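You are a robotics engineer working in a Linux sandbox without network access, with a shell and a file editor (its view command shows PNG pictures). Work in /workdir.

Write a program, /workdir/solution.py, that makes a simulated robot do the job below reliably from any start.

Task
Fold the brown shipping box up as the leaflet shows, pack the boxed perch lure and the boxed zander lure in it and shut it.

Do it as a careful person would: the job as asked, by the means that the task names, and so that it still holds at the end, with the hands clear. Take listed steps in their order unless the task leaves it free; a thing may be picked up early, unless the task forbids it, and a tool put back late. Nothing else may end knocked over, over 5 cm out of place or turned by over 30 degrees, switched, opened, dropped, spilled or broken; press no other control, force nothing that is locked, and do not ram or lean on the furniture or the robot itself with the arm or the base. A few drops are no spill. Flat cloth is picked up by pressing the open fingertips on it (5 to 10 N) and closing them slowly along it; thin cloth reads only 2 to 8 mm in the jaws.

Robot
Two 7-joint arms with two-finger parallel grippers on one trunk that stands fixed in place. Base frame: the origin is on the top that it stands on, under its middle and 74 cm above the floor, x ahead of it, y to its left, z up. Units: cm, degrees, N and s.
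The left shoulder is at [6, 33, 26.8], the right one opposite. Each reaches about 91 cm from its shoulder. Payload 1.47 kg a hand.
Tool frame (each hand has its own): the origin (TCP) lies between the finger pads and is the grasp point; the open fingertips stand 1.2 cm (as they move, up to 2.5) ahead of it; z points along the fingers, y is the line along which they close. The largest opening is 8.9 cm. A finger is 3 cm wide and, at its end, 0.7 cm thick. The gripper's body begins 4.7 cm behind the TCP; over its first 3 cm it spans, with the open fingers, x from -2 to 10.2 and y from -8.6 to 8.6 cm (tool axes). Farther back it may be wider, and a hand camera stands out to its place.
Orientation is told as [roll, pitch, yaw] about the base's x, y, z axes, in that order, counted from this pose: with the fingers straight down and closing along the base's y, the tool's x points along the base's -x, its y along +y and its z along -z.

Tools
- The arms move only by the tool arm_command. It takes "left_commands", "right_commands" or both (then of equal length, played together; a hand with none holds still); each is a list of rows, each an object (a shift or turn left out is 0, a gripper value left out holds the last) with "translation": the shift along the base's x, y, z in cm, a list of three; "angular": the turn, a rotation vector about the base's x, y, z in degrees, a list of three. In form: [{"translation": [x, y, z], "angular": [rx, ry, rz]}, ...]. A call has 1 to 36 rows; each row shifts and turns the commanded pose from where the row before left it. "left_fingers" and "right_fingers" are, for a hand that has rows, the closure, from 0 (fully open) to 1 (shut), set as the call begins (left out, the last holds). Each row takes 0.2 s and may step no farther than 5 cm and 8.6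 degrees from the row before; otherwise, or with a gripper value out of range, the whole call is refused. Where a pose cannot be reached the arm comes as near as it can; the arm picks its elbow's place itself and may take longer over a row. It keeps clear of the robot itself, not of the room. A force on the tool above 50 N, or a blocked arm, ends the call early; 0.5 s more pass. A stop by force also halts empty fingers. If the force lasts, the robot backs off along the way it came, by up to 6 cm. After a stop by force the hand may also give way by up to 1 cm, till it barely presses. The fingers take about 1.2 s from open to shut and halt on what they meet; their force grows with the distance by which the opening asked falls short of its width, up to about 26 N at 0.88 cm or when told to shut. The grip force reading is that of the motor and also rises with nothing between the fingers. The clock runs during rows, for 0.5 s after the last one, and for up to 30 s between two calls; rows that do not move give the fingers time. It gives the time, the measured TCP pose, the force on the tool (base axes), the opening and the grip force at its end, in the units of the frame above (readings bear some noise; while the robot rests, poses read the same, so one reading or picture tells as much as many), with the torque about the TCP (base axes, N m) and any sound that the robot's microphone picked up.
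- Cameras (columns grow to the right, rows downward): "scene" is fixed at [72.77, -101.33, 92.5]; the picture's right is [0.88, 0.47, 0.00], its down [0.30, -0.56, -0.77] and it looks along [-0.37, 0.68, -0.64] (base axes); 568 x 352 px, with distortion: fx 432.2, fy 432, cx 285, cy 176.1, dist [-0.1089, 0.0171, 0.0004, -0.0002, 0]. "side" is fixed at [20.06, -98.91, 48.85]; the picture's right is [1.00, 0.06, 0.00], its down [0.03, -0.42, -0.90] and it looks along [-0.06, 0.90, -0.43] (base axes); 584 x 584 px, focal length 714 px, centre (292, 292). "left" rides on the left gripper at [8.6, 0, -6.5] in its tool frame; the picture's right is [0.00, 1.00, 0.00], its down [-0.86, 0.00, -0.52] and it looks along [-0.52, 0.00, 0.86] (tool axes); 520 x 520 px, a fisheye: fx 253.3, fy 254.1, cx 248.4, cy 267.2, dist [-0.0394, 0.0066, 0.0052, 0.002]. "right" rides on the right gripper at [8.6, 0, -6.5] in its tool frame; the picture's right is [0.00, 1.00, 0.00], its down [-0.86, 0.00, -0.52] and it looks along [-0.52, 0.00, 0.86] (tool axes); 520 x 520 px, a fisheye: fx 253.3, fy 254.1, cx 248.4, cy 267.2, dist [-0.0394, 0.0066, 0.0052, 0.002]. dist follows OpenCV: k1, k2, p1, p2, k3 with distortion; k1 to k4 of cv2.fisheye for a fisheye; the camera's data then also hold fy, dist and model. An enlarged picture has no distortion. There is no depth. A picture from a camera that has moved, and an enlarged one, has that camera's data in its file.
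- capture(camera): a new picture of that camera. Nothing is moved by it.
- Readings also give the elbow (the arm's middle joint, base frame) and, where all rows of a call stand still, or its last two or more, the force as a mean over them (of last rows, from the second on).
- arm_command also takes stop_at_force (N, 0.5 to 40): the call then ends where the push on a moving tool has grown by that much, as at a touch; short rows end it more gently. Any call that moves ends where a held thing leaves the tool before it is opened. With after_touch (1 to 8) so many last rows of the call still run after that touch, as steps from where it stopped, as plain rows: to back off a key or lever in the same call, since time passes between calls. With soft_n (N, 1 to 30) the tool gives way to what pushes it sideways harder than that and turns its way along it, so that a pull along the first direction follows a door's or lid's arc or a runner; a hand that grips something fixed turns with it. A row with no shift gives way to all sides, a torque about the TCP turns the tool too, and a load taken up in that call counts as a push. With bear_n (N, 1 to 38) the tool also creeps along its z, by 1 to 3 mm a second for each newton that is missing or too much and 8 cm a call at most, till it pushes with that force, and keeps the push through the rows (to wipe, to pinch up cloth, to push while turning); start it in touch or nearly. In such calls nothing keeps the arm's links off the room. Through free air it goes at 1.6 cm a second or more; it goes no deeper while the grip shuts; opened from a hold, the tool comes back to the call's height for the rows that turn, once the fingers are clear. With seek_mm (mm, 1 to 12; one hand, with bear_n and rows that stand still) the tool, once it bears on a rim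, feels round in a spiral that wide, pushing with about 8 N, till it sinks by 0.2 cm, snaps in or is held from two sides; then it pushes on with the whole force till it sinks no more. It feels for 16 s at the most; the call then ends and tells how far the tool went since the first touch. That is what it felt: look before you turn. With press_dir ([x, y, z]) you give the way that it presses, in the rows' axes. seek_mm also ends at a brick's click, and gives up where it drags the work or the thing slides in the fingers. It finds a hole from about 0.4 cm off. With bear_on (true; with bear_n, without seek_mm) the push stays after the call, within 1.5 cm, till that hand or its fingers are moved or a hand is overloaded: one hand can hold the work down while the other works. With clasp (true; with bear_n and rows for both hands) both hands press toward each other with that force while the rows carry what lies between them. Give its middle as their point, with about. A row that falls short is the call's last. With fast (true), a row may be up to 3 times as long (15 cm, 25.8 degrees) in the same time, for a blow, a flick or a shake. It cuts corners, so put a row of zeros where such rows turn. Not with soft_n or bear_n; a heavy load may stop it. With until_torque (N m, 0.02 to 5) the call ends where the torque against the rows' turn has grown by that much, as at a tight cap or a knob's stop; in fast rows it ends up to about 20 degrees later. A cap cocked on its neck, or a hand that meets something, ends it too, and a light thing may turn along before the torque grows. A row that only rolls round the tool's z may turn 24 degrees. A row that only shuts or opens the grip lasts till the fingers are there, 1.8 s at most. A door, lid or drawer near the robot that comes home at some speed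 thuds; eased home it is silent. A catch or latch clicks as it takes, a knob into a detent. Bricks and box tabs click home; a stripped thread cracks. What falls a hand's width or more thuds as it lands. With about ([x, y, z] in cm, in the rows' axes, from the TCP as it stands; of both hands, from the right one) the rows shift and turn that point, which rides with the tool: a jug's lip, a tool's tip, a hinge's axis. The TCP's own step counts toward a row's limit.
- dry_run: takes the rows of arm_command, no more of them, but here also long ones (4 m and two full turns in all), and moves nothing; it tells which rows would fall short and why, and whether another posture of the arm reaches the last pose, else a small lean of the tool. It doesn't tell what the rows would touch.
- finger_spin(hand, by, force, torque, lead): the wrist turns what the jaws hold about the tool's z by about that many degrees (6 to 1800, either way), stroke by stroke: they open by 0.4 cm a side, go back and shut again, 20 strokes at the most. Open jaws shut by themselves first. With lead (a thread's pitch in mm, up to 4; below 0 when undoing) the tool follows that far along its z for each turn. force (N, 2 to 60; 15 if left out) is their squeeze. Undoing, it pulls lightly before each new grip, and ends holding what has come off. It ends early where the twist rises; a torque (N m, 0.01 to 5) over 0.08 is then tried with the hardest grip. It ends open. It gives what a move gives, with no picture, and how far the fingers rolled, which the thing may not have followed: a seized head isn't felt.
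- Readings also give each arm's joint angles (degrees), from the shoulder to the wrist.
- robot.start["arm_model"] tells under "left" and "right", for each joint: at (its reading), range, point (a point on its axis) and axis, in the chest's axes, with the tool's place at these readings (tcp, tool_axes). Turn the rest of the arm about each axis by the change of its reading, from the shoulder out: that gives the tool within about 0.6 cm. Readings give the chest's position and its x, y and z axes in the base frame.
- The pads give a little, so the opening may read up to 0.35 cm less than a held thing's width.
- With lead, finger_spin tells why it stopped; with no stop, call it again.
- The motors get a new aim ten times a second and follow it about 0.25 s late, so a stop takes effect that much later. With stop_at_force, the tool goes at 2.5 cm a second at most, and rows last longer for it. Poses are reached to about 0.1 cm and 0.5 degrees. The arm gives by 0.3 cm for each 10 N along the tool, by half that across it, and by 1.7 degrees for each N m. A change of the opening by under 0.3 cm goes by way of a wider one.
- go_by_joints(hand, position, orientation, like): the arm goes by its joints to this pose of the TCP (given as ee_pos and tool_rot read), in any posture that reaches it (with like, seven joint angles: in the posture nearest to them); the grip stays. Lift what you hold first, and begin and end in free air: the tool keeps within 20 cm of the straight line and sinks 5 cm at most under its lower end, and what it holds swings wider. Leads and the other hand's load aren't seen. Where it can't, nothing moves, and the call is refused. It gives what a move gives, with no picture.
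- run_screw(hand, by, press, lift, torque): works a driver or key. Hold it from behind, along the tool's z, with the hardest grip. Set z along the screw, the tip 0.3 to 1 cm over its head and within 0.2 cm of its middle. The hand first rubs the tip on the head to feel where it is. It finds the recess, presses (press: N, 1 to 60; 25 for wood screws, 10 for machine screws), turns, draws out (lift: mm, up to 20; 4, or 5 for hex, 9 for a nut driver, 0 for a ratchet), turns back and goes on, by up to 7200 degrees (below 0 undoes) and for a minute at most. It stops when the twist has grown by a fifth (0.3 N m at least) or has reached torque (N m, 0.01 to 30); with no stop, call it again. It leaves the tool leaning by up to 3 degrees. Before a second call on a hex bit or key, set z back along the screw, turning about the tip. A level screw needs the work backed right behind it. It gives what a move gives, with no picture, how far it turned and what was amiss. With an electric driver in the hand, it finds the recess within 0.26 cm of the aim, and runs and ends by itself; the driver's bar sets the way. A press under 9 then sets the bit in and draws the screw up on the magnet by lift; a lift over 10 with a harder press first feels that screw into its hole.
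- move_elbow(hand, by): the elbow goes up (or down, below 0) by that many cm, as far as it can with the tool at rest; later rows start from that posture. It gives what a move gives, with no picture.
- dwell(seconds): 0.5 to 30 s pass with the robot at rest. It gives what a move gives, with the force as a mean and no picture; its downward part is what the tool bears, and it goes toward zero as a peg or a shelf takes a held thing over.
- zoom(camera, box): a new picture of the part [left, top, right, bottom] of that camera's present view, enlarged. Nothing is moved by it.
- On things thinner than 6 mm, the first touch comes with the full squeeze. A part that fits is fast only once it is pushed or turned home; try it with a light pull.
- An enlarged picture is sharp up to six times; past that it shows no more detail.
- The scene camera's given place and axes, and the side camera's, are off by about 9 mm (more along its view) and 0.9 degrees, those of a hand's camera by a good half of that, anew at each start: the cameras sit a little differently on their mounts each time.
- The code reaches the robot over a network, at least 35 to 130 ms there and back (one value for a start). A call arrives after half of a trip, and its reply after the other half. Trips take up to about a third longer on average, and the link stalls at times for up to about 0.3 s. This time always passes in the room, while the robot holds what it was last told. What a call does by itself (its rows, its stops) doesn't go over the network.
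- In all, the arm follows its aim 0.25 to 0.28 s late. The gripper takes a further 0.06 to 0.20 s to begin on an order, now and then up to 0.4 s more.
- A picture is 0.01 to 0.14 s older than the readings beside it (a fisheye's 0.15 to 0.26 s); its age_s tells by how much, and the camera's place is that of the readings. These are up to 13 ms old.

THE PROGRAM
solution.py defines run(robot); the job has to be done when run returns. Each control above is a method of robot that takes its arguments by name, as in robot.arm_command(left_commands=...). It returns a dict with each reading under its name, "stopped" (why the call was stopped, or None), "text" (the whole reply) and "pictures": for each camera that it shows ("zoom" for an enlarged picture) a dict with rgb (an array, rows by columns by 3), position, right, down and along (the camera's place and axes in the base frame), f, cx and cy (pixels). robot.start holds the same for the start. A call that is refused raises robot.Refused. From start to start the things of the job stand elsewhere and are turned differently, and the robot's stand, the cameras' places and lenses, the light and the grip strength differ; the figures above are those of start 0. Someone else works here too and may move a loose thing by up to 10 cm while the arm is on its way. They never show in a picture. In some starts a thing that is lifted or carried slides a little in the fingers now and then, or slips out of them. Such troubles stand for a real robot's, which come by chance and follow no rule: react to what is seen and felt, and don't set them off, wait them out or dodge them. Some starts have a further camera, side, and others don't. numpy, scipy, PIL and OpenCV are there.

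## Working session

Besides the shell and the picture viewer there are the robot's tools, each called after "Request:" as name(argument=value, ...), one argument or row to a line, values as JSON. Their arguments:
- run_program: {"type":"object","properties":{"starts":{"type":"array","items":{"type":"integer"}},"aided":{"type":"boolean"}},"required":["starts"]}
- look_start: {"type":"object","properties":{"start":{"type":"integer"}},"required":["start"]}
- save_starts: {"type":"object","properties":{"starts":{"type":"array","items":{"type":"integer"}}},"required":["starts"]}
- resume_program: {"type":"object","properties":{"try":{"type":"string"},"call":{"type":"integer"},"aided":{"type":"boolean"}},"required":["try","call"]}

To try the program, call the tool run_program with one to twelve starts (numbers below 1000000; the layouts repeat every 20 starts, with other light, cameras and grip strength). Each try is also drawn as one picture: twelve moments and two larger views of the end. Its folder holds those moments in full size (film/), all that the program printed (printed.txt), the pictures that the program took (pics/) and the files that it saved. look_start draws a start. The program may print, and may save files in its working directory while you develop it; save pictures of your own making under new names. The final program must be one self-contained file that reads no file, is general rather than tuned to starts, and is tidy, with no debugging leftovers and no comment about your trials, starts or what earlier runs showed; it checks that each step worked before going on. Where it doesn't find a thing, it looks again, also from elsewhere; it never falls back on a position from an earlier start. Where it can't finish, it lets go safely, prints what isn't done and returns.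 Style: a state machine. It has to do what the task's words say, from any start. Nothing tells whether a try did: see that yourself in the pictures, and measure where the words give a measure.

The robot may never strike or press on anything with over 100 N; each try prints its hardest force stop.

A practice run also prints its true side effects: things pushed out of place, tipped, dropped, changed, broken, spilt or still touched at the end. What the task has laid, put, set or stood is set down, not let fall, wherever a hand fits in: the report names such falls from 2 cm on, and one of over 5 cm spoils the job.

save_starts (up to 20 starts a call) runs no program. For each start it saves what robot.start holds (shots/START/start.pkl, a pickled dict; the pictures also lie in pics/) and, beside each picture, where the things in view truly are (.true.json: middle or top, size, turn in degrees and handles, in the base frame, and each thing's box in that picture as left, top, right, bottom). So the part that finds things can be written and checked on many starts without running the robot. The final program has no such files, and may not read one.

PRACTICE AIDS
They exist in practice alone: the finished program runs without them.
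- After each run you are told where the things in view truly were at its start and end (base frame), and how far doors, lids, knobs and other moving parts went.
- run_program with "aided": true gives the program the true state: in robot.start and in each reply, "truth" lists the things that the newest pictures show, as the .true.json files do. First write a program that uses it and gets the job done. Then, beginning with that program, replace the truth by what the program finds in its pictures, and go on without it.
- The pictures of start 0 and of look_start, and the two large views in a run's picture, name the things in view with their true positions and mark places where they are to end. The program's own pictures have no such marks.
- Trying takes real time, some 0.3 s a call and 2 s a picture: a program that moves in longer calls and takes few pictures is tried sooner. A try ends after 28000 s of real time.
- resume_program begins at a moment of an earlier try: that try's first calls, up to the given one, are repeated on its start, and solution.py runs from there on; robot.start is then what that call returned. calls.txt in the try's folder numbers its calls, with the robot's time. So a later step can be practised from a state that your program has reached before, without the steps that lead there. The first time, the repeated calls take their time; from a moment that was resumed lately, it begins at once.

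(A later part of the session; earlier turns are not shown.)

```bash
cd /workdir/dev/src; cat a*.py b*.py c*.py
```

```text
"""Folds the brown shipping box, packs the perch and the zander lure and shuts the lid.

Lengths are in cm, angles in degrees, forces in N; a pose is a 4 x 4 matrix.
The box's own axes: x to its right side, y to its back wall, z up, from the middle of its floor.
"""
import itertools
import math
from collections import Counter
from dataclasses import dataclass, field, replace
from functools import partial

import cv2
import numpy as np
from scipy import ndimage, sparse
from scipy.sparse.csgraph import dijkstra
from scipy.spatial import cKDTree
from scipy.spatial.transform import Rotation

X, Y, Z = np.eye(3)


class Setback(Exception):
    """A step did not go as planned; the job looks again and carries on from what it sees."""


class Stuck(Exception):
    """The job cannot be finished."""


# ---------------------------------------------------------------- geometry

def vec(*values):
    return np.array(values, float)


def dot(a, b):
    return np.einsum('...i,...i', a, b)


def length(a):
    return np.sqrt(dot(a, a))


def unit(a):
    return a / (length(a)[..., None] + 1e-12)


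def cos_sin(angle):
    return np.cos(np.radians(angle)), np.sin(np.radians(angle))


def wrap(angle):
    return (angle + 180) % 360 - 180


def shift(offset):
    pose = np.tile(np.eye(4), np.shape(offset)[:-1] + (1, 1))
    pose[..., :3, 3] = offset
    return pose


def turn(axis, angle, about=None):
    """The turn(s) by `angle` round a unit axis through `about`."""
    c, s = (np.asarray(v)[..., None, None] for v in cos_sin(angle))
    k = np.zeros((4, 4))
    k[:3, :3] = np.cross(np.eye(3), axis)
    pose = np.eye(4) + s * k + (1 - c) * (k @ k)
    return pose if about is None else shift(about) @ pose @ shift(-about)


def placed(place):
    """The pose(s) of something that lies on the table at (x, y, yaw)."""
    place = np.asarray(place, float)
    return shift(place * (1, 1, 0)) @ turn(Z, place[..., 2])


def apply(pose, points):
    return points @ np.swapaxes(pose[..., :3, :3], -1, -2) + pose[..., None, :3, 3]


def position(pose):
    return pose[..., :3, 3]


def motion(start, end):
    """The shift and the rotation vector that lead from one pose to another."""
    spin = Rotation.from_matrix(end[..., :3, :3] @ np.swapaxes(start[..., :3, :3], -1, -2))
    return position(end) - position(start), spin.as_rotvec(degrees=True)


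def moved(pose, offset, spin):
    result = shift(position(pose) + offset)
    result[..., :3, :3] = Rotation.from_rotvec(spin, degrees=True).as_matrix() @ pose[..., :3, :3]
    return result


def strides(start, end, step, angle):
    """How many moves of at most `step` and `angle` it takes from some poses to others."""
    offset, spin = motion(start, end)
    return max(1, math.ceil(max(length(offset).max() / step, length(spin).max() / angle) - 1e-6))


def filled_in(way, step, angle):
    result = [way[0]]
    for start, end in zip(way, way[1:]):
        (offset, spin), n = motion(start, end), strides(start, end, step, angle)
        result += [moved(start, offset * i / n, spin * i / n) for i in range(1, n + 1)]
    return np.array(result)


def thinned(way, step, angle):
    result = [way[0]]
    for poses in way[1:-1]:
        if strides(result[-1], poses, step, angle) > 1:
            result.append(poses)
    return np.array(result + [way[-1]])


def side_by_side(ways):
    """Several ways as one list of moments; a way that is shorter stays at its end."""
    return [np.array([way[min(i, len(way) - 1)] for way in ways]) for i in range(max(map(len, ways)))]


def block(xs, ys, zs):
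    return vec(*itertools.product(xs, ys, zs))


def segment_distance(points, start, end):
    along = np.clip(dot(points - start, end - start) / dot(end - start, end - start), 0, 1)
    return length(points - start - along[..., None] * (end - start))
# ---------------------------------------------------------------- the robot's shape and reach

SIDE = {'left': 1, 'right': -1}
OTHER = {'left': 'right', 'right': 'left'}
SHOULDER = {hand: vec(6, 33 * side, 26.8) for hand, side in SIDE.items()}
LINKS = vec((0, 0, 0), (0, 0, 29.3), (5.25, 0, 0), (-7.75, 0, 34.25), (0, 0, 0), (-7.6, 0, 9.7), (0, 0, 15))
LOWEST_JOINTS = vec(-170, -110, -170, 55, -170, -90, -170)
HIGHEST_JOINTS = vec(170, 110, 170, 166, 170, 150, 170)
FINGERS_DOWN = np.diag([-1., 1, -1, 1])
WIDEST = 8.9
PAD = 1.55

# Balls that cover an arm: (frame, x, y, z, radius); frames 0 to 6 ride on the joints, 7 is the tool.
BALLS = vec((1, 0, 0, 0, 8), (1, 0, 0, 14, 6), (1, 0, 0, 26, 6),
            (3, 0, 6, 0, 5.2), (3, 0, -6, 0, 5.2), (3, -5, 0, 8, 6), (3, -7.7, 0, 17, 5.5),
            (4, 0, 0, -9, 6), (4, 0, 3, 0, 4.5), (4, 0, -3, 0, 4.5), (5, -7.6, 0, 0, 4.5), (5, -7.6, 0, 6, 4.2),
            (7, 0, 0, -15, 4), (7, 0, 2, -11, 3.4), (7, 0, -2, -11, 3.4), (7, 0, 3, -6, 2.8), (7, 0, -3, -6, 2.8),
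            (7, -4.4, 0, -10.1, 2.2), (7, 9.2, 0, -8.3, 2.4), (7, 0, 0, -2.5, 2.2), (7, 0, 0, 0.8, 1.7))
BALL_FRAME, RADIUS = BALLS[:, 0].astype(int), BALLS[:, 4]
UPPER_ARM, WRIST_AND_HAND, HAND = slice(0, 3), slice(8, None), slice(12, None)

# The parts of the robot that never move: (one end, other end, radius).
STAND = [(vec(0, 0, -5), vec(0, 0, 4), 5), (vec(-10, 0, 10), vec(5, 0, 10), 3.2), (vec(0, 0, 10), vec(0, 0, 120), 2),
         (vec(6, 33, -5), vec(6, 33, 18), 6), (vec(6, -33, -5), vec(6, -33, 18), 6)]


def tip_ahead(opening):
    """How far the fingertips stand ahead of the TCP, from the fingers' linkage."""
    angle = math.acos((opening / 2 - 0.9) / 5.5) - math.atan2(4.204, 3.547)
    return 3.547 * math.sin(angle) + 4.204 * math.cos(angle) - 2.99


def finger(point, out, lean=0, corner=0, tilt=0, opening=0):
    """The tool pose with the fingertips at `point` and the camera toward `out`.

    The hand leans toward `out` by `lean` and is tilted round `out` by `tilt`, which leaves the lower tip at that height;
    `corner` picks the pad's edge that is at the point: -1 away from the camera, 1 toward it.
    """
    pose = np.eye(4)
    pose[:3, :3] = np.column_stack([out, np.cross(-Z, out), -Z])
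    tip = vec(corner * PAD, 0, tip_ahead(opening))
    rise = (opening / 2 + 0.68) * abs(cos_sin(tilt)[1])
    return shift(point + rise * Z) @ turn(out, tilt) @ turn(np.cross(Z, out), lean) @ pose @ shift(-tip)


def arm_frames(hand, joints):
    pose, frames = shift(SHOULDER[hand]), []
    for j, link in enumerate(LINKS):
        pose = pose @ turn(Y if j % 2 else -SIDE[hand] * Z, joints[..., j])
        frames.append(pose)
        pose = pose @ shift(link)
    return np.stack(frames + [pose @ turn(Z, 180)], -3)


def tool_pose(hand, joints):
    return arm_frames(hand, joints)[..., 7, :, :]


def arm_balls(hand, joints):
    frames = arm_frames(hand, joints)[..., BALL_FRAME, :3, :]
    return dot(frames[..., :3], BALLS[:, None, 1:4]) + frames[..., 3]


def joints_for(hand, pose, swivel, wrist, shoulder=-1):
    """The joints for a tool pose, with the elbow swung inboard by `swivel`.

    `wrist` and `shoulder` (1 or -1) pick among the ways to bend these joints; wrist -1 reaches nearer.
    """
    tool_x, tool_z = pose[..., :3, 0], pose[..., :3, 2]
    swivel, wrist, shoulder = (np.asarray(value)[..., None] for value in (swivel, wrist, shoulder))
    flange = position(pose) - 24.7 * tool_z - SHOULDER[hand]
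    centre = flange - wrist * 7.6 * unit(flange * (1, 1, 0))
    upper, fore = 29.77, 35.12
    c, s = cos_sin(swivel * SIDE[hand])
    for _ in range(7):
        bend = np.arccos(np.clip((dot(centre, centre) - upper ** 2 - fore ** 2) / (2 * upper * fore), -1, 1))
        elbow = bend + math.radians(22.91)
        rise = (math.radians(10.16) + np.arctan2(fore * np.sin(bend), upper + fore * np.cos(bend)))[..., None]
        line = unit(centre)
        level = unit(np.cross(Z, line))
        y4 = c * level + s * np.cross(line, level)
        up = np.cross(line, y4)
        z5 = line * np.cos(rise - elbow[..., None]) + up * np.sin(rise - elbow[..., None])
        y6 = wrist * unit(np.cross(z5, tool_z))
        x6 = np.cross(y6, tool_z)
        before, centre = centre, flange + 7.6 * x6
    z3 = line * np.cos(rise) + up * np.sin(rise)
    y2 = shoulder * unit(np.cross(Z, z3))
    sign = -SIDE[hand]
    joints = np.degrees(np.stack([
        sign * np.arctan2(-y2[..., 0], y2[..., 1]), shoulder[..., 0] * np.arccos(np.clip(z3[..., 2], -1, 1)),
        sign * np.arctan2(-dot(y4, np.cross(y2, z3)), dot(y4, y2)), elbow,
        sign * np.arctan2(-dot(y6, np.cross(y4, z5)), dot(y6, y4)), wrist[..., 0] * np.arccos(np.clip(dot(z5, tool_z), -1, 1)),
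        sign * np.arctan2(-dot(tool_x, y6), -dot(tool_x, x6))], -1))
    return np.where(length(centre - before)[..., None] < 0.5, joints, 180.)


def postures(hand, pose):
    joints = joints_for(hand, pose, *block((0, 12, 24, 36, 50, 65), (1, -1), (1, -1)).T)
    return joints[joint_room(joints) > 0]


def follow(hand, joints, poses):
    """The joints along the tool's way when the arm turns them as little as it can, for several first postures."""
    way = []
    for n, pose in enumerate(poses):
        for _ in range(0 if n and np.allclose(pose, poses[n - 1]) else 3):
            frames = arm_frames(hand, joints)
            offset, spin = motion(frames[:, 7], pose)
            axes = np.stack([frames[:, j, :3, 1] if j % 2 else -SIDE[hand] * frames[:, j, :3, 2] for j in range(7)], 1)
            effect = np.concatenate([np.cross(axes, position(frames[:, 7:]) - position(frames[:, :7])), 20 * axes], 2)
            error = np.concatenate([offset, 20 * np.radians(spin)], 1)[..., None]
            change = effect @ np.linalg.solve(effect.transpose(0, 2, 1) @ effect + 0.5 * np.eye(6), error)
            joints = joints + np.degrees(change[..., 0])
        way.append(np.where(length(error[..., 0])[:, None] < 0.6, joints, 180.))
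    return np.stack(way, 1)


def joint_room(joints):
    """The room to the nearest joint limit; 3 degrees count as much as 1 cm."""
    return np.minimum(joints - LOWEST_JOINTS, HIGHEST_JOINTS - joints).min(-1) / 3


def wrist_room(joints):
    """The room to a stretched wrist, where the arm follows a way badly."""
    return (np.abs(joints[..., 5]) - 10) / 3


def ball_gaps(balls, others, mine=slice(None), theirs=slice(None)):
    a, b = balls[..., mine, :], others[..., theirs, :]
    squares = dot(a, a)[..., :, None] + dot(b, b)[..., None, :] - 2 * a @ np.swapaxes(b, -1, -2)
    return np.sqrt(np.abs(squares)) - RADIUS[mine, None] - RADIUS[theirs]


def stand_distance(points):
    return np.min([segment_distance(points, start, end) - radius for start, end, radius in STAND], 0)


def own_room(balls):
    """How clear an arm is of the robot's stand and of itself."""
    stand = (stand_distance(balls[..., 3:, :]) - RADIUS[3:]).min(-1)
    return np.minimum(stand, ball_gaps(balls, balls, WRIST_AND_HAND, UPPER_ARM).min((-1, -2))) - 1


def mutual_room(balls, others, together):
    """How clear the arms are of each other. Hands that work `together` have ways laid out to miss each other."""
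    gaps = ball_gaps(balls, others) - 1.5
    if together:
        gaps[..., HAND.start - 2:, HAND.start - 2:] = np.inf
    return gaps.min((-1, -2))


# ---------------------------------------------------------------- driving the robot

class Hands:
    """Sends moves as poses and keeps the latest readings."""

    def __init__(self, robot):
        self.robot = robot
        self.reading = robot.start
        self.heard = ''
        self.aim = {hand: self.pose(hand) for hand in SIDE}

    def pose(self, hand):
        pose = shift(vec(*self.reading[hand + '_ee_pos']))
        pose[:3, :3] = Rotation.from_euler('xyz', self.reading[hand + '_tool_rot'], degrees=True).as_matrix()
        return pose @ FINGERS_DOWN

    def joints(self, hand):
        return vec(*self.reading[hand + '_joint angles'])

    def force(self, hand):
        return vec(*self.reading[hand + '_force'])

    def opening(self, hand):
        return float(np.clip(self.reading[hand + '_opening'], 0, WIDEST))

    def call(self, tool, **arguments):
        try:
            reply = getattr(self.robot, tool)(**arguments)
        except self.robot.Refused as refusal:
            raise Setback(f'{tool} was refused: {refusal}') from None
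        if 'left_ee_pos' in reply:
            self.reading = reply
        self.heard += str(reply.get('heard') or '')
        return reply

    def move(self, ways, step=3., angle=8., opening=None, rest=0, **options):
        """Plays the hands' lists of poses together. Returns whether a touch that was asked for ended it."""
        moments = filled_in(side_by_side([[self.aim[hand], *way] for hand, way in ways.items()]), step, angle)
        rows = {hand: [{'translation': offset.tolist(), 'angular': spin.tolist()} for offset, spin in zip(*motion(way[:-1], way[1:]))]
                + [{'translation': [0, 0, 0]}] * rest for hand, way in zip(ways, moments.swapaxes(0, 1))}
        fingers = {hand + '_fingers': 1 - width / WIDEST for hand, width in (opening or {}).items()}
        for first in range(0, max(map(len, rows.values())), 36):
            commands = {hand + '_commands': listed[first:first + 36] for hand, listed in rows.items()}
            reply = self.call('arm_command', **commands, **(fingers if first == 0 else {}), **options)
            short = 'out of reach' in reply['text']
            if short or reply['stopped']:
                self.aim.update({hand: self.pose(hand) for hand in ways})
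                if short or 'stop_at_force' not in options or 'blocked' in str(reply['stopped']):
                    raise Setback(reply['stopped'] or 'a pose was out of reach')
                return True
        self.aim.update({hand: self.pose(hand) if 'bear_n' in options else way[-1] for hand, way in ways.items()})
        return False

    def open(self, widths):
        """Sets the fingers of the hands that are not that wide open already."""
        widths = {hand: width for hand, width in widths.items() if abs(width - self.opening(hand)) > 0.3}
        if widths:
            self.move({hand: [self.aim[hand]] for hand in widths}, opening=widths, rest=4)

    def jump(self, hand, joints, pose=None):
        """Goes straight by the joints."""
        pose = tool_pose(hand, joints) if pose is None else pose
        angles = Rotation.from_matrix((pose @ FINGERS_DOWN)[:3, :3]).as_euler('xyz', degrees=True)
        reply = self.call('go_by_joints', hand=hand, position=position(pose).tolist(),
                          orientation=angles.tolist(), like=joints.tolist())
        self.aim[hand] = self.pose(hand) if reply['stopped'] else pose
        if reply['stopped']:
            raise Setback(reply['stopped'])

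    def wait(self, seconds):
        self.call('dwell', seconds=seconds)
        self.aim.update({hand: self.pose(hand) for hand in SIDE if length(self.force(hand)) < 2.5})
# ---------------------------------------------------------------- the room and ways through it

MAP_CORNER, MAP_SHAPE = vec(-45, -90), (125, 181)
MAP = np.stack([*np.indices(MAP_SHAPE) + MAP_CORNER[:, None, None], np.zeros(MAP_SHAPE)], -1)
TALL, LOW = 28, 3


def signed_distance(inside):
    """For each map cell, how far it lies outside the marked cells."""
    if not inside.any():
        return np.full(MAP_SHAPE, 100.)
    return np.where(inside, 0.5 - ndimage.distance_transform_edt(inside), ndimage.distance_transform_edt(~inside) - 0.5)


def cells_at(points):
    cells = np.zeros(MAP_SHAPE, bool)
    cells[tuple(np.clip(np.round(points[:, :2] - MAP_CORNER), 0, np.subtract(MAP_SHAPE, 1)).astype(int).T)] = True
    return cells


def on_map(values, points):
    cells = np.moveaxis(points[..., :2] - MAP_CORNER, -1, 0)
    return ndimage.map_coordinates(values, cells.reshape(2, -1), order=1, mode='nearest').reshape(cells.shape[1:])


class Room:
    """Distances to the table's edge, to tall things (the leaflet) and to low ones (the board with the lures).

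    Walls and shelves may stand close by, so the arms keep within the span that is known to be free.
    """

    def __init__(self, hands):
        self.off_table = np.full(MAP_SHAPE, -100.)
        self.tall, self.low = signed_distance(MAP[..., 0] > 49), np.full(MAP_SHAPE, 100.)
        self.span = vec(-45, 45)
        for hand in SIDE:
            self.widen(arm_balls(hand, hands.joints(hand))[1:, 1], RADIUS[1:] - 1)

    def widen(self, ys, margin):
        self.span = vec(min(self.span[0], np.min(ys - margin)), max(self.span[1], np.max(ys + margin)))

    def clearance(self, balls, picking=False):
        balls, radius = balls[..., 1:, :], RADIUS[1:]
        x, y, z = np.moveaxis(balls, -1, 0)
        room = np.minimum(np.minimum(y - self.span[0], self.span[1] - y), x + 23)
        room = np.minimum(room, np.maximum(on_map(self.tall, balls), z - TALL) - 1.5)
        low = np.maximum(on_map(self.low, balls), z - LOW) - 0.7
        if picking:
            low[..., -2:] = np.inf
        return (np.minimum(room, low) - radius).min(-1)


def straight_enough(hand, start, end):
    """Whether the robot takes this move by the joints as it is, without a way round of its own."""
    way = position(tool_pose(hand, np.linspace(start, end, 12)))
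    return segment_distance(way, way[0], way[-1] + 1e-3).max() < 15 and way[:, 2].min() > min(way[[0, -1], 2]) - 3.5


def route(start, goal, clearance):
    """Joint waypoints from start to goal that keep clear, by two points on the way at most; None if there are none."""
    lacking = np.minimum(clearance(np.array([start, goal])), 0)

    def free(starts, ends):
        (starts, ends), live = np.broadcast_arrays(starts, ends), np.arange(max(len(starts), len(ends)))
        for steps in (1, 5, 30):
            joints = starts[live] + np.linspace(1, 0, steps, endpoint=False)[:, None, None] * (ends - starts)[live]
            nearness = np.clip(1.3 - length(joints[..., None, :] - (start, goal)) / 40, 0, 1)
            live = live[(clearance(joints) > nearness @ lacking - 0.3).all((0, 2))] if len(live) else live
        return live

    if len(free(start[None], goal[None])):
        return [goal]
    random = np.random.default_rng(0)
    for spread in (8, 16, 25, 35, 50):
        vias = start + random.uniform(0, 1, (200, 1)) * (goal - start) + random.normal(0, spread, (200, 7))
        a, b = (vias[part.ravel()] for part in np.meshgrid(free(start[None], vias), free(goal[None], vias)))
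        shortest = np.argsort(length(a - start) + length(b - a) + length(goal - b) + 40 * (a != b).any(1))[:200]
        for n in shortest[free(a[shortest], b[shortest])]:
            return [a[n], b[n], goal][int(np.array_equal(a[n], b[n])):]
    return None


def travel(hands, hand, waypoints, pose):
    legs = [hands.joints(hand), *waypoints]
    while len(legs) > 1:
        if straight_enough(hand, legs[0], legs[1]):
            legs.pop(0)
            hands.jump(hand, legs[0], pose if len(legs) == 1 else None)
        else:
            legs.insert(1, (legs[0] + legs[1]) / 2)
```

```bash
cd /workdir/dev/src; cat d*.py e*.py f*.py
```

```text
# ---------------------------------------------------------------- the box and the lures

class Shape:
    """Flat convex panels, each given as (parent, outline) and hinged on its outline's first edge."""

    def __init__(self, panels, height, thickness):
        self.names = list(panels)
        self.parents = [self.names.index(parent or name) for name, (parent, _) in panels.items()]
        self.outlines = [vec(*[(x, y, height) for x, y in outline]) for _, outline in panels.values()]
        self.height, self.thickness = height, thickness
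        self.inward = [self.inward_normals(outline) for outline in self.outlines]
        self.rims = [self.spaced(outline, 1.5)[0] for outline in self.outlines]
        marks = [self.edge_marks(i) for i in range(len(panels))]
        self.marks, self.tangents, self.hinged = (np.concatenate(part) for part in zip(*marks))
        self.owner = np.repeat(np.arange(len(panels)), [len(part[0]) for part in marks])

    @staticmethod
    def inward_normals(outline):
        normals = unit(np.cross(Z, np.roll(outline, -1, 0) - outline))
        return normals * np.sign(dot(normals, outline.mean(0) - outline))[:, None]

    @staticmethod
    def spaced(outline, gap, phase=0.):
        """Points along an outline, with the direction and the number of their edge."""
        edges = np.roll(outline, -1, 0) - outline
        counts = np.maximum(np.round(length(edges) / gap), 1).astype(int)
        edge = np.repeat(np.arange(len(outline)), counts)
        shares = np.concatenate([(np.arange(n) + phase) / n for n in counts])
        return outline[edge] + shares[:, None] * edges[edge], unit(edges)[edge], edge

    def edge_marks(self, i):
        points, tangents, edge = self.spaced(self.outlines[i], 0.8, 0.5)
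        keep = np.ones(len(points), bool)
        for child, parent in enumerate(self.parents):
            if parent == i != child:
                keep &= segment_distance(points, *self.outlines[child][:2]) > 0.2
        return points[keep], tangents[keep], (edge[keep] == 0) & (i > 0)

    def frames(self, angles):
        """Each panel's pose, for points given as on the flat blank."""
        frames = [np.eye(4)]
        for i, name in enumerate(self.names[1:], 1):
            fold = turn(np.cross(self.inward[i][0], Z), angles[name], self.outlines[i][0]) if angles.get(name) else np.eye(4)
            frames.append(frames[self.parents[i]] @ fold)
        return np.array(frames)

    def covers(self, i, points, margin=0.):
        return (dot(points[..., None, :] - self.outlines[i], self.inward[i]) > -margin).all(-1)

    def surface(self, angles, gap=2.5):
        """Points spread over all panels, and the panel of each."""
        points, owners = [], []
        for i, frame in enumerate(self.frames(angles)):
            low, high = self.outlines[i].min(0), self.outlines[i].max(0)
            grid = block(*[np.linspace(low[k] + 0.3, high[k] - 0.3, round((high - low)[k] / gap) + 1) for k in (0, 1)], low[2:])
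            points.append(apply(frame, grid[self.covers(i, grid)]))
            owners += [i] * len(points[-1])
        return np.concatenate(points), np.array(owners)


def band(half_width, near, far):
    return [(-half_width, near), (half_width, near), (half_width, far), (-half_width, far)]


def mirrored(outline, across, along=1):
    return [(x * across, y * along) for x, y in outline]


ACROSS = {'right': 1, 'left': -1}
ALONG = {'front': -1, 'back': 1}
BLANK = Shape({
    'floor': (None, band(9.4, -6.65, 6.65)),
    **{f'{side} side': ('floor', mirrored([(9.4, -6.3), (9.4, 6.3), (15.5, 6.3), (15.5, -6.3)], u))
       for side, u in ACROSS.items()},
    **{f'{side} {end} ear': (f'{side} side', mirrored([(9.7, 6.3), (15.4, 6.3), (15.4, 10.8), (14.55, 12.25), (9.7, 12.25)], u, v))
       for side, u in ACROSS.items() for end, v in ALONG.items()},
    'front wall': ('floor', band(9.5, -6.65, -12.75)),
    'wall top': ('front wall', band(9.1, -12.75, -13.45)),
    'inner wall': ('wall top', [(-9.1, -13.45), (9.1, -13.45), (8.85, -19.45), (-8.85, -19.45)]),
    'back wall': ('floor', band(9.5, 6.65, 12.75)),
    'lid': ('back wall', band(8.97, 12.75, 25.05)),
    'flap': ('lid', [(-8.3, 25.05), (8.3, 25.05), (7.3, 30.3), (-7.3, 30.3)]),
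    **{f'{side} wing': ('lid', mirrored([(8.97, 24.3), (8.97, 13.35), (10.2, 13.6), (11.5, 14.6), (12.8, 16.2), (13.7, 17.8),
                                         (14.25, 19.5), (14.25, 22.2)], u)) for side, u in ACROSS.items()},
}, height=0.15, thickness=0.3)

# A lure lies in a clear case on a coloured card; the card is what the cameras see.
CASE = vec(14.5, 4.8, 2)
CARD = Shape({'card': (None, band(7.1, -2.25, 2.25))}, height=0.2, thickness=0)
BOARD = Shape({'board': (None, band(9.5, -13.5, 13.5))}, height=0.5, thickness=1)
BOARD_TOP = 0.9


@dataclass
class Thing:
    """Where a thing lies (x, y, yaw), on what height, and how far its panels are folded."""
    name: str
    shape: Shape
    place: np.ndarray = None
    level: float = 0.
    angles: dict = field(default_factory=dict)

    @property
    def pose(self):
        return shift(self.level * Z) @ placed(self.place)

    def frames(self):
        return self.pose @ self.shape.frames(self.angles)

    def footprint(self, margin=0.):
        """The map cells under the thing."""
        return ndimage.distance_transform_edt(~cells_at(apply(self.pose, self.shape.surface(self.angles, 0.6)[0]))) <= margin

    def changed(self, place=None, **angles):
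        return replace(self, place=self.place if place is None else place, angles={**self.angles, **angles})
# ---------------------------------------------------------------- seeing

# A thing's colour next to the table's, as tests that must all hold: weights of log red, green and blue, and a least sum.
# The box is brown, the perch lure's card green and the zander lure's yellow.
TINTS = {'table': vec((-1, 0, 1, -0.16)), 'box': vec((1, 0, -1, 0.22)),
         'perch': vec((-1, 1.6, -0.6, 0.14), (-3, 3, 0, -0.15)),
         'zander': vec((-0.9, 1.9, -1, 0.19), (4, -4, 0, 0.16))}


def robot_blobs(hands, viewer):
    """Balls (centre, radius) that cover what the robot may hide from a hand's camera."""
    links = [(start, end, radius + 0.8) for start, end, radius in STAND]
    for hand in SIDE:
        joints = position(arm_frames(hand, hands.joints(hand)))
        links += [(joints[a], joints[b], radius) for a, b, radius in ((0, 2, 8), (2, 4, 8.5), (4, 6, 6))
                  if hand != viewer or a == 0]
        half, tip = hands.opening(hand) / 2, tip_ahead(hands.opening(hand))
        parts = [((0, 0, -15), (0, 0, -7), 5.5), ((-4, 0, -10), (9, 0, -8.5), 3)] if hand != viewer else []
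        for side in (1, -1):
            parts += [((x, side * (half + 0.5), tip - 0.6), (x, side * (half + 0.8), tip - 4), 1.15) for x in (-1, 0, 1)]
            parts += [((0, side * (half + 1), tip - 4.6), (0, side * (half + 3.8), tip - 6.4), 2),
                      ((0, side * (half + 3.8), tip - 6.4), (0, 0, -5), 2)]
        links += [(*apply(hands.pose(hand), vec(start, end)), radius) for start, end, radius in parts]
    return [(centre, radius) for start, end, radius in links
            for centre in np.linspace(np.maximum(start, (-99, -99, 0)), end, 2 + int(2 * length(end - start) / radius))]


class Picture:
    """A hand camera's picture in log colours, with a mask of what the robot does not hide."""

    def __init__(self, shot, hand, hands, eyes):
        self.shot, self.hand, self.eyes = shot, hand, eyes
        self.mount = shift(vec(*shot['position']))
        self.mount[:3, :3] = np.column_stack([shot['right'], shot['down'], shot['along']])
        self.logs = np.log(cv2.GaussianBlur(np.asarray(shot['rgb'], np.float32), (0, 0), 0.7) + 4)
        self.bright, self.tints = self.logs.mean(2), {}
        clear = (self.bright > math.log(13)).astype(np.uint8)
        clear[int(shot['cy'] + 0.6 * shot['f']):] = 0
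        centres, radii = map(np.array, zip(*robot_blobs(hands, hand)))
        pixels, ahead = self.project(centres)
        distances = length(centres - position(self.mount))
        for pixel, distance, radius in zip(pixels[ahead], distances[ahead], radii[ahead]):
            size = shot['f'] * math.asin(min(radius / distance, 0.6))
            cv2.circle(clear, np.round(pixel).astype(int).tolist(), round(size), 0, -1)
        self.clear = cv2.erode(clear, np.ones((7, 7)), borderValue=0)

    @property
    def pose(self):
        error = self.eyes.errors[self.hand]
        return self.mount @ moved(np.eye(4), error[:3], error[3:])

    def project(self, points, pose=None):
        pose = self.pose if pose is None else pose
        local = (points - position(pose)) @ pose[:3, :3]
        sideways = length(local[..., :2]) + 1e-9
        angle = np.arctan2(sideways, local[..., 2])
        spread = angle * np.polyval([*self.shot['dist'][::-1], 1], np.minimum(angle, 1.4) ** 2) / sideways
        scale, centre = vec(self.shot['f'], self.shot['fy']), vec(self.shot['cx'], self.shot['cy'])
        return centre + scale * local[..., :2] * spread[..., None], angle < 1.45

    @staticmethod
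    def sample(image, pixels):
        rows_and_columns = [pixels[..., 1].ravel(), pixels[..., 0].ravel()]
        return ndimage.map_coordinates(image, rows_and_columns, np.float32, order=1).reshape(pixels.shape[:-1])

    def at(self, image, points):
        """The image's values where these points show, and whether they show."""
        pixels, ahead = self.project(points)
        return self.sample(image, pixels), ahead & (self.sample(self.clear, pixels) > 0.5)

    def tint(self, name):
        """Above 0 where the colour is the thing's."""
        if name not in self.tints:
            colours = self.logs - self.eyes.table_colour[self.hand]
            self.tints[name] = np.min([colours @ test[:3] - test[3] for test in TINTS[name]], 0)
        return self.tints[name]

    def silhouette(self, thing):
        mask = np.zeros(self.clear.shape, np.uint8)
        for frame, rim in zip(thing.frames(), thing.shape.rims):
            pixels, ahead = self.project(apply(frame, rim))
            if ahead.sum() > 2:
                cv2.fillPoly(mask, [np.round(pixels[ahead] * 16).astype(np.int32)], 1, shift=4)
        return mask


def in_sight(thing, points, eye):
    """Whether none of the thing's panels lies between the eye and each point."""
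    free = np.ones(len(points), bool)
    for i, frame in enumerate(np.linalg.inv(thing.frames())):
        start, rays = apply(frame, points), apply(frame, eye[None]) - apply(frame, points)
        share = (thing.shape.height - start[:, 2]) / (rays[:, 2] + 1e-9)
        between = (share * length(rays) > 0.4) & (share < 1)
        free[between] &= ~thing.shape.covers(i, (start + share[:, None] * rays)[between], 0.1)
    return free


class Edges:
    """A thing's edges as one picture should show them, and how strongly it shows edges beside each."""
    OFFSETS = np.linspace(-1, 1, 41)

    def __init__(self, thing, picture, reach):
        shape, eye = thing.shape, position(picture.pose)
        frames = thing.frames()
        points = dot(frames[shape.owner, :3, :3], shape.marks[:, None]) + position(frames[shape.owner])
        tangents = dot(frames[shape.owner, :3, :3], shape.tangents[:, None])
        self.marks = np.flatnonzero(picture.at(picture.clear, points)[1] & in_sight(thing, points, eye))
        points, tangents, owner = points[self.marks], tangents[self.marks], shape.owner[self.marks]
        across = unit(np.cross(tangents, points - eye))
        self.pixels = picture.project(points)[0]
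        along = picture.project(points + 0.25 * tangents)[0] - self.pixels
        self.normals = unit(along[:, ::-1] * (1, -1))
        self.scale = np.abs(dot(picture.project(points + 0.1 * across)[0] - self.pixels, self.normals)) * 10
        self.share = np.minimum(length(along) * 4 / self.scale, 1)

        # Against the table an edge shows as a step in colour at the card's rim; against other card, as a change of brightness.
        covered = picture.silhouette(thing)
        probe = self.normals * (2 + 0.3 * self.scale[:, None])
        self.outward = np.round(picture.sample(covered, self.pixels - probe) - picture.sample(covered, self.pixels + probe))
        neighbour = np.where(shape.hinged[self.marks], np.array(shape.parents)[owner], owner)
        bulge = np.maximum(*[np.abs(dot(frames[i, :3, 2], across)) for i in (owner, neighbour)])
        self.rim = self.outward * bulge * shape.thickness / 2 * self.scale
        self.steps = self.OFFSETS * np.maximum(reach * self.scale, 2.5)[:, None]
        line = self.pixels[:, None] + (self.rim[:, None] + self.steps)[..., None] * self.normals[:, None]
        strip = line + np.multiply.outer([-1, 0, 1], along)[:, :, None]
        slope = lambda image, half: (picture.sample(image, strip - half * self.normals[:, None])
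                                     - picture.sample(image, strip + half * self.normals[:, None])).mean(0)
        colour = self.outward[:, None] * slope(picture.tint(thing.name), 1.5) / 0.1
        shade = np.abs(slope(picture.bright, 1)) / 0.05
        self.strength = np.where(self.outward[:, None] != 0, colour, shade) * picture.sample(picture.clear, line)

    def matches(self):
        """Each edge's distance in pixels from the best edge in the picture, and how far that is to be trusted."""
        best = np.argmax(np.sqrt(np.maximum(self.strength, 0)) * (1 - 0.4 * self.OFFSETS ** 2), 1)
        peak = self.strength[np.arange(len(best)), best]
        near = np.abs(self.steps - self.steps[np.arange(len(best)), best, None]) < 3
        weights = np.maximum(self.strength - 0.6 * peak[:, None], 0) * near + 1e-9
        trust = np.clip(peak - 0.7, 0, 1) * self.share * np.where(self.outward != 0, 1, 0.15)
        return (weights * self.steps).sum(1) / weights.sum(1), trust * (best > 0) * (best < len(self.OFFSETS) - 1)

    def agreement(self):
        """For each edge, from -1 if the picture shows none near to 1 if it shows a clear one."""
        return np.clip((self.strength * (1 - 0.5 * self.OFFSETS ** 2)).max(1) - 1, -1, 1) * self.share


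class Eyes:
    """Takes pictures, fits the things to them and learns on the way how the cameras sit on their mounts."""

    def __init__(self, hands, room):
        self.hands, self.room = hands, room
        self.errors = {hand: np.zeros(6) for hand in SIDE}
        self.certainty = np.diag(np.tile(1 / 0.4 ** 2, 12))
        self.table_colour = {}

    def look(self, *cameras):
        self.hands.wait(0.5)
        pictures = [Picture(self.hands.call('capture', camera=hand)['pictures'][hand], hand, self.hands, self)
                    for hand in cameras or SIDE]
        return pictures

    def learn_table_colour(self, pictures):
        """The table is the least red of what lies round the robot's feet."""
        for hand in SIDE:
            colours = []
            for picture in (picture for picture in pictures if picture.hand == hand):
                pixels, ahead = picture.project(block(range(-4, 27), range(-36, 37), [0]))
                pixels = pixels[ahead & (picture.sample(picture.clear, pixels) > 0.5)].astype(int)
                colours.append(picture.logs[pixels[:, 1], pixels[:, 0]])
            colours = np.concatenate(colours)
            warmth = colours[:, 0] - colours[:, 2]
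            self.table_colour[hand] = np.median(colours[np.abs(warmth - np.percentile(warmth, 15)) < 0.05], 0)

    def evidence(self, name, pictures, height):
        """A map of how much the pictures show of a thing's colour at that height: from -1 (none) to 1, and 0 where hidden."""
        seen = [picture.at(np.clip(picture.tint(name) * 15, -1, 1), MAP + height * Z) for picture in pictures]
        return sum(values * shown for values, shown in seen) / np.maximum(sum(shown * 1 for _, shown in seen), 1)

    def fit(self, thing, pictures, free=(), reaches=(1.2, 0.7, 0.4, 0.4), learn=False):
        """The thing, moved and with its `free` panels turned so that its edges lie on those in the pictures."""
        count = 3 + len(free)
        size = count + 12 + 6 * len(pictures)
        prior = np.diag(np.r_[[0.01] * 3, [0.01] * len(free), [0] * 12, np.tile([100] * 3 + [50] * 3, len(pictures))])
        prior[count:count + 12, count:count + 12] = self.certainty + (0 if learn else 1e6) * np.eye(12)
        total = np.zeros(size)

        def altered(change):
            return thing.changed(thing.place + change[:3], **{name: thing.angles.get(name, 0) + change[3 + k] for k, name in enumerate(free)})

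        def marks(change):
            frames = altered(change).frames()[thing.shape.owner]
            return dot(frames[:, :3, :3], thing.shape.marks[:, None]) + position(frames)

        for reach in reaches:
            points = marks(np.zeros(count))
            nudged = [marks(0.05 * step) for step in np.eye(count)]
            slopes, misses, trusts = [], [], []
            for n, picture in enumerate(pictures):
                edges = Edges(thing, picture, reach)
                seen = [picture.project(each[edges.marks])[0] for each in nudged]
                seen += [picture.project(points[edges.marks], picture.pose @ moved(np.eye(4), step[:3], step[3:]))[0] for step in 0.05 * np.eye(6)]
                effect = dot(np.array(seen) - edges.pixels, edges.normals).T / 0.05
                slope = np.zeros((len(effect), size))
                slope[:, :count] = effect[:, :count]
                for first in (count + 6 * list(SIDE).index(picture.hand), count + 12 + 6 * n):
                    slope[:, first:first + 6] = effect[:, count:]
                slopes.append(slope)
                miss, trust = edges.matches()
                misses.append(miss)
                trusts.append(trust)
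            slope, miss, trust = map(np.concatenate, (slopes, misses, trusts))
            change = np.zeros(size)
            for tolerance in np.geomspace(6 * reach, 0.8, 6):
                weights = trust / (1 + ((miss - slope @ change) / tolerance) ** 2) ** 2
                normal = slope.T * weights @ slope + prior
                change = np.linalg.solve(normal, slope.T * weights @ miss - prior @ total)
            thing = altered(change)
            total[:count + 12] += change[:count + 12]
            for k, hand in enumerate(SIDE):
                self.errors[hand] = self.errors[hand] + change[count + 6 * k:count + 6 * k + 6]
        if learn:
            self.certainty = np.linalg.inv(np.linalg.inv(normal)[count:count + 12, count:count + 12])
        return thing

    def quality(self, thing, pictures):
        """How well the thing's outline agrees with the pictures, from -1 to 1, and on how many points that rests."""
        edges = [Edges(thing, picture, 0.35) for picture in pictures]
        agreement = np.concatenate([each.agreement()[each.outward != 0] for each in edges])
        return agreement.sum() / (sum(each.share[each.outward != 0].sum() for each in edges) + 5), len(agreement)

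    def measure(self, thing, pictures, panels):
        """The thing with these panels at the angles that best explain the pictures."""
        for panel in panels:
            expected = thing.angles.get(panel, 0)
            angles = np.r_[expected, -8:130:6]
            scores = [self.likeness(thing.changed(**{panel: angle}), pictures) - abs(angle - expected) / 30 for angle in angles]
            thing = thing.changed(**{panel: angles[np.argmax(scores)]})
        return self.fit(thing, pictures, list(panels), (0.5, 0.4, 0.3))

    def likeness(self, thing, pictures):
        """How well the pictures show the thing's edges, and its colour within its outline."""
        score = 0
        for picture in pictures:
            colour = np.clip(picture.tint(thing.name) * 15, -1, 1) * picture.clear
            pixels_per_cm = picture.shot['f'] / length(position(picture.pose) - position(thing.pose))
            score += Edges(thing, picture, 0.4).agreement().sum() + (colour * picture.silhouette(thing)).sum() / pixels_per_cm ** 2
        return score

    def search(self, thing, pictures, allowed=True):
        """The thing at the place where it best explains the pictures, anywhere on the `allowed` map cells."""
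        width = np.ptp(np.concatenate(thing.shape.outlines)[:, 0 if thing.shape is not CARD else 1])
        points = thing.shape.surface(thing.angles, 3 if thing.shape is BLANK else 1.2)[0]
        if thing.shape is BOARD:
            points = points[~BOARD.covers(0, points, -2)]
        points = points + thing.level * Z
        heights, levels = np.unique(np.round(points[:, 2] / 1.5) * 1.5, return_inverse=True)
        evidence = np.array([self.evidence(thing.name, pictures, height) for height in heights])
        evidence -= ndimage.grey_opening(evidence, (1, int(width) + 4, int(width) + 4))
        evidence = np.pad(evidence * allowed, ((0, 0), (40, 40), (40, 40)))
        yaws = np.arange(0, 360 if thing.shape is BLANK else 180, 6)
        scores = np.zeros((len(yaws), *MAP_SHAPE), np.float32)
        for score, yaw in zip(scores, yaws):
            for level, (i, j) in zip(levels, np.round(apply(turn(Z, yaw), points)[:, :2]).astype(int) + 40):
                score += evidence[level, i:i + MAP_SHAPE[0], j:j + MAP_SHAPE[1]]
        peaks = np.argwhere((scores == ndimage.maximum_filter(scores, 7, mode='wrap')) & (scores > max(0.5 * scores.max(), 0)))
        peaks = sorted(peaks, key=lambda peak: -scores[tuple(peak)])[:5]
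        found = [self.fit(thing.changed(vec(*MAP[i, j, :2], yaws[k])), pictures, reaches=(2, 1.2, 0.7, 0.4)) for k, i, j in peaks]
        return max(found, key=lambda each: np.prod(self.quality(each, pictures)), default=None)
# ---------------------------------------------------------------- mapping the table

def disc(radius):
    return cv2.getStructuringElement(cv2.MORPH_ELLIPSE, (2 * radius + 1,) * 2)


def hull(cells):
    result = np.zeros(MAP_SHAPE, np.uint8)
    if cells.any():
        cv2.fillConvexPoly(result, cv2.convexHull(np.argwhere(cells)[:, ::-1].astype(np.int32)), 1)
    return result > 0


def map_table(eyes, pictures, things):
    """The table is the convex patch of its own colour round the robot's feet and the things on it."""
    bare = ndimage.binary_opening(eyes.evidence('table', pictures, 0) > 0.3, disc(1)) & (np.abs(MAP[..., 1]) < 46)
    feet = segment_distance(MAP, SHOULDER['left'] * (1, 1, 0), SHOULDER['right'] * (1, 1, 0)) < 6
    labels = ndimage.label(bare | feet | things)[0]
    return hull((labels == labels[feet][0]) & (bare | feet))


def map_leaflet(pictures, free):
    """The leaflet stands on, or hides, the largest patch of cells that the pictures show as covered with print."""
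    printed = np.zeros(MAP_SHAPE, bool)
    for picture in pictures:
        lines = cv2.dilate(cv2.morphologyEx(picture.bright, cv2.MORPH_BLACKHAT, disc(3)), disc(2))
        values, shown = picture.at(lines * cv2.erode(picture.clear, disc(4), borderValue=0), MAP)
        printed |= shown & free & (values > 0.17)
    labels, count = ndimage.label(ndimage.binary_dilation(printed, disc(5)))
    sizes = np.bincount(labels[printed], minlength=count + 1)
    return hull(printed & (labels == sizes.argmax()) & (sizes.max() > 60))


def chart(room, eyes, pictures, box, board):
    """Enters the table's edge, the leaflet and the board into the room's maps.

    The board lies at the end of the table that meets the wall; the other end is open.
    """
    things = box.footprint(3) | board.footprint(3)
    table = map_table(eyes, pictures, things)
    feet = np.min([length((MAP - shoulder)[..., :2]) for shoulder in SHOULDER.values()], 0) < 11
    room.off_table = signed_distance(table)
    room.tall = signed_distance(map_leaflet(pictures, ndimage.binary_erosion(table, disc(2)) & ~things & ~feet))
    room.low = signed_distance(board.footprint())
    room.widen(apply(board.pose, BOARD.outlines[0])[:, 1], 4.5)
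    room.widen(-65 * np.sign(board.place[1]), 0)
```

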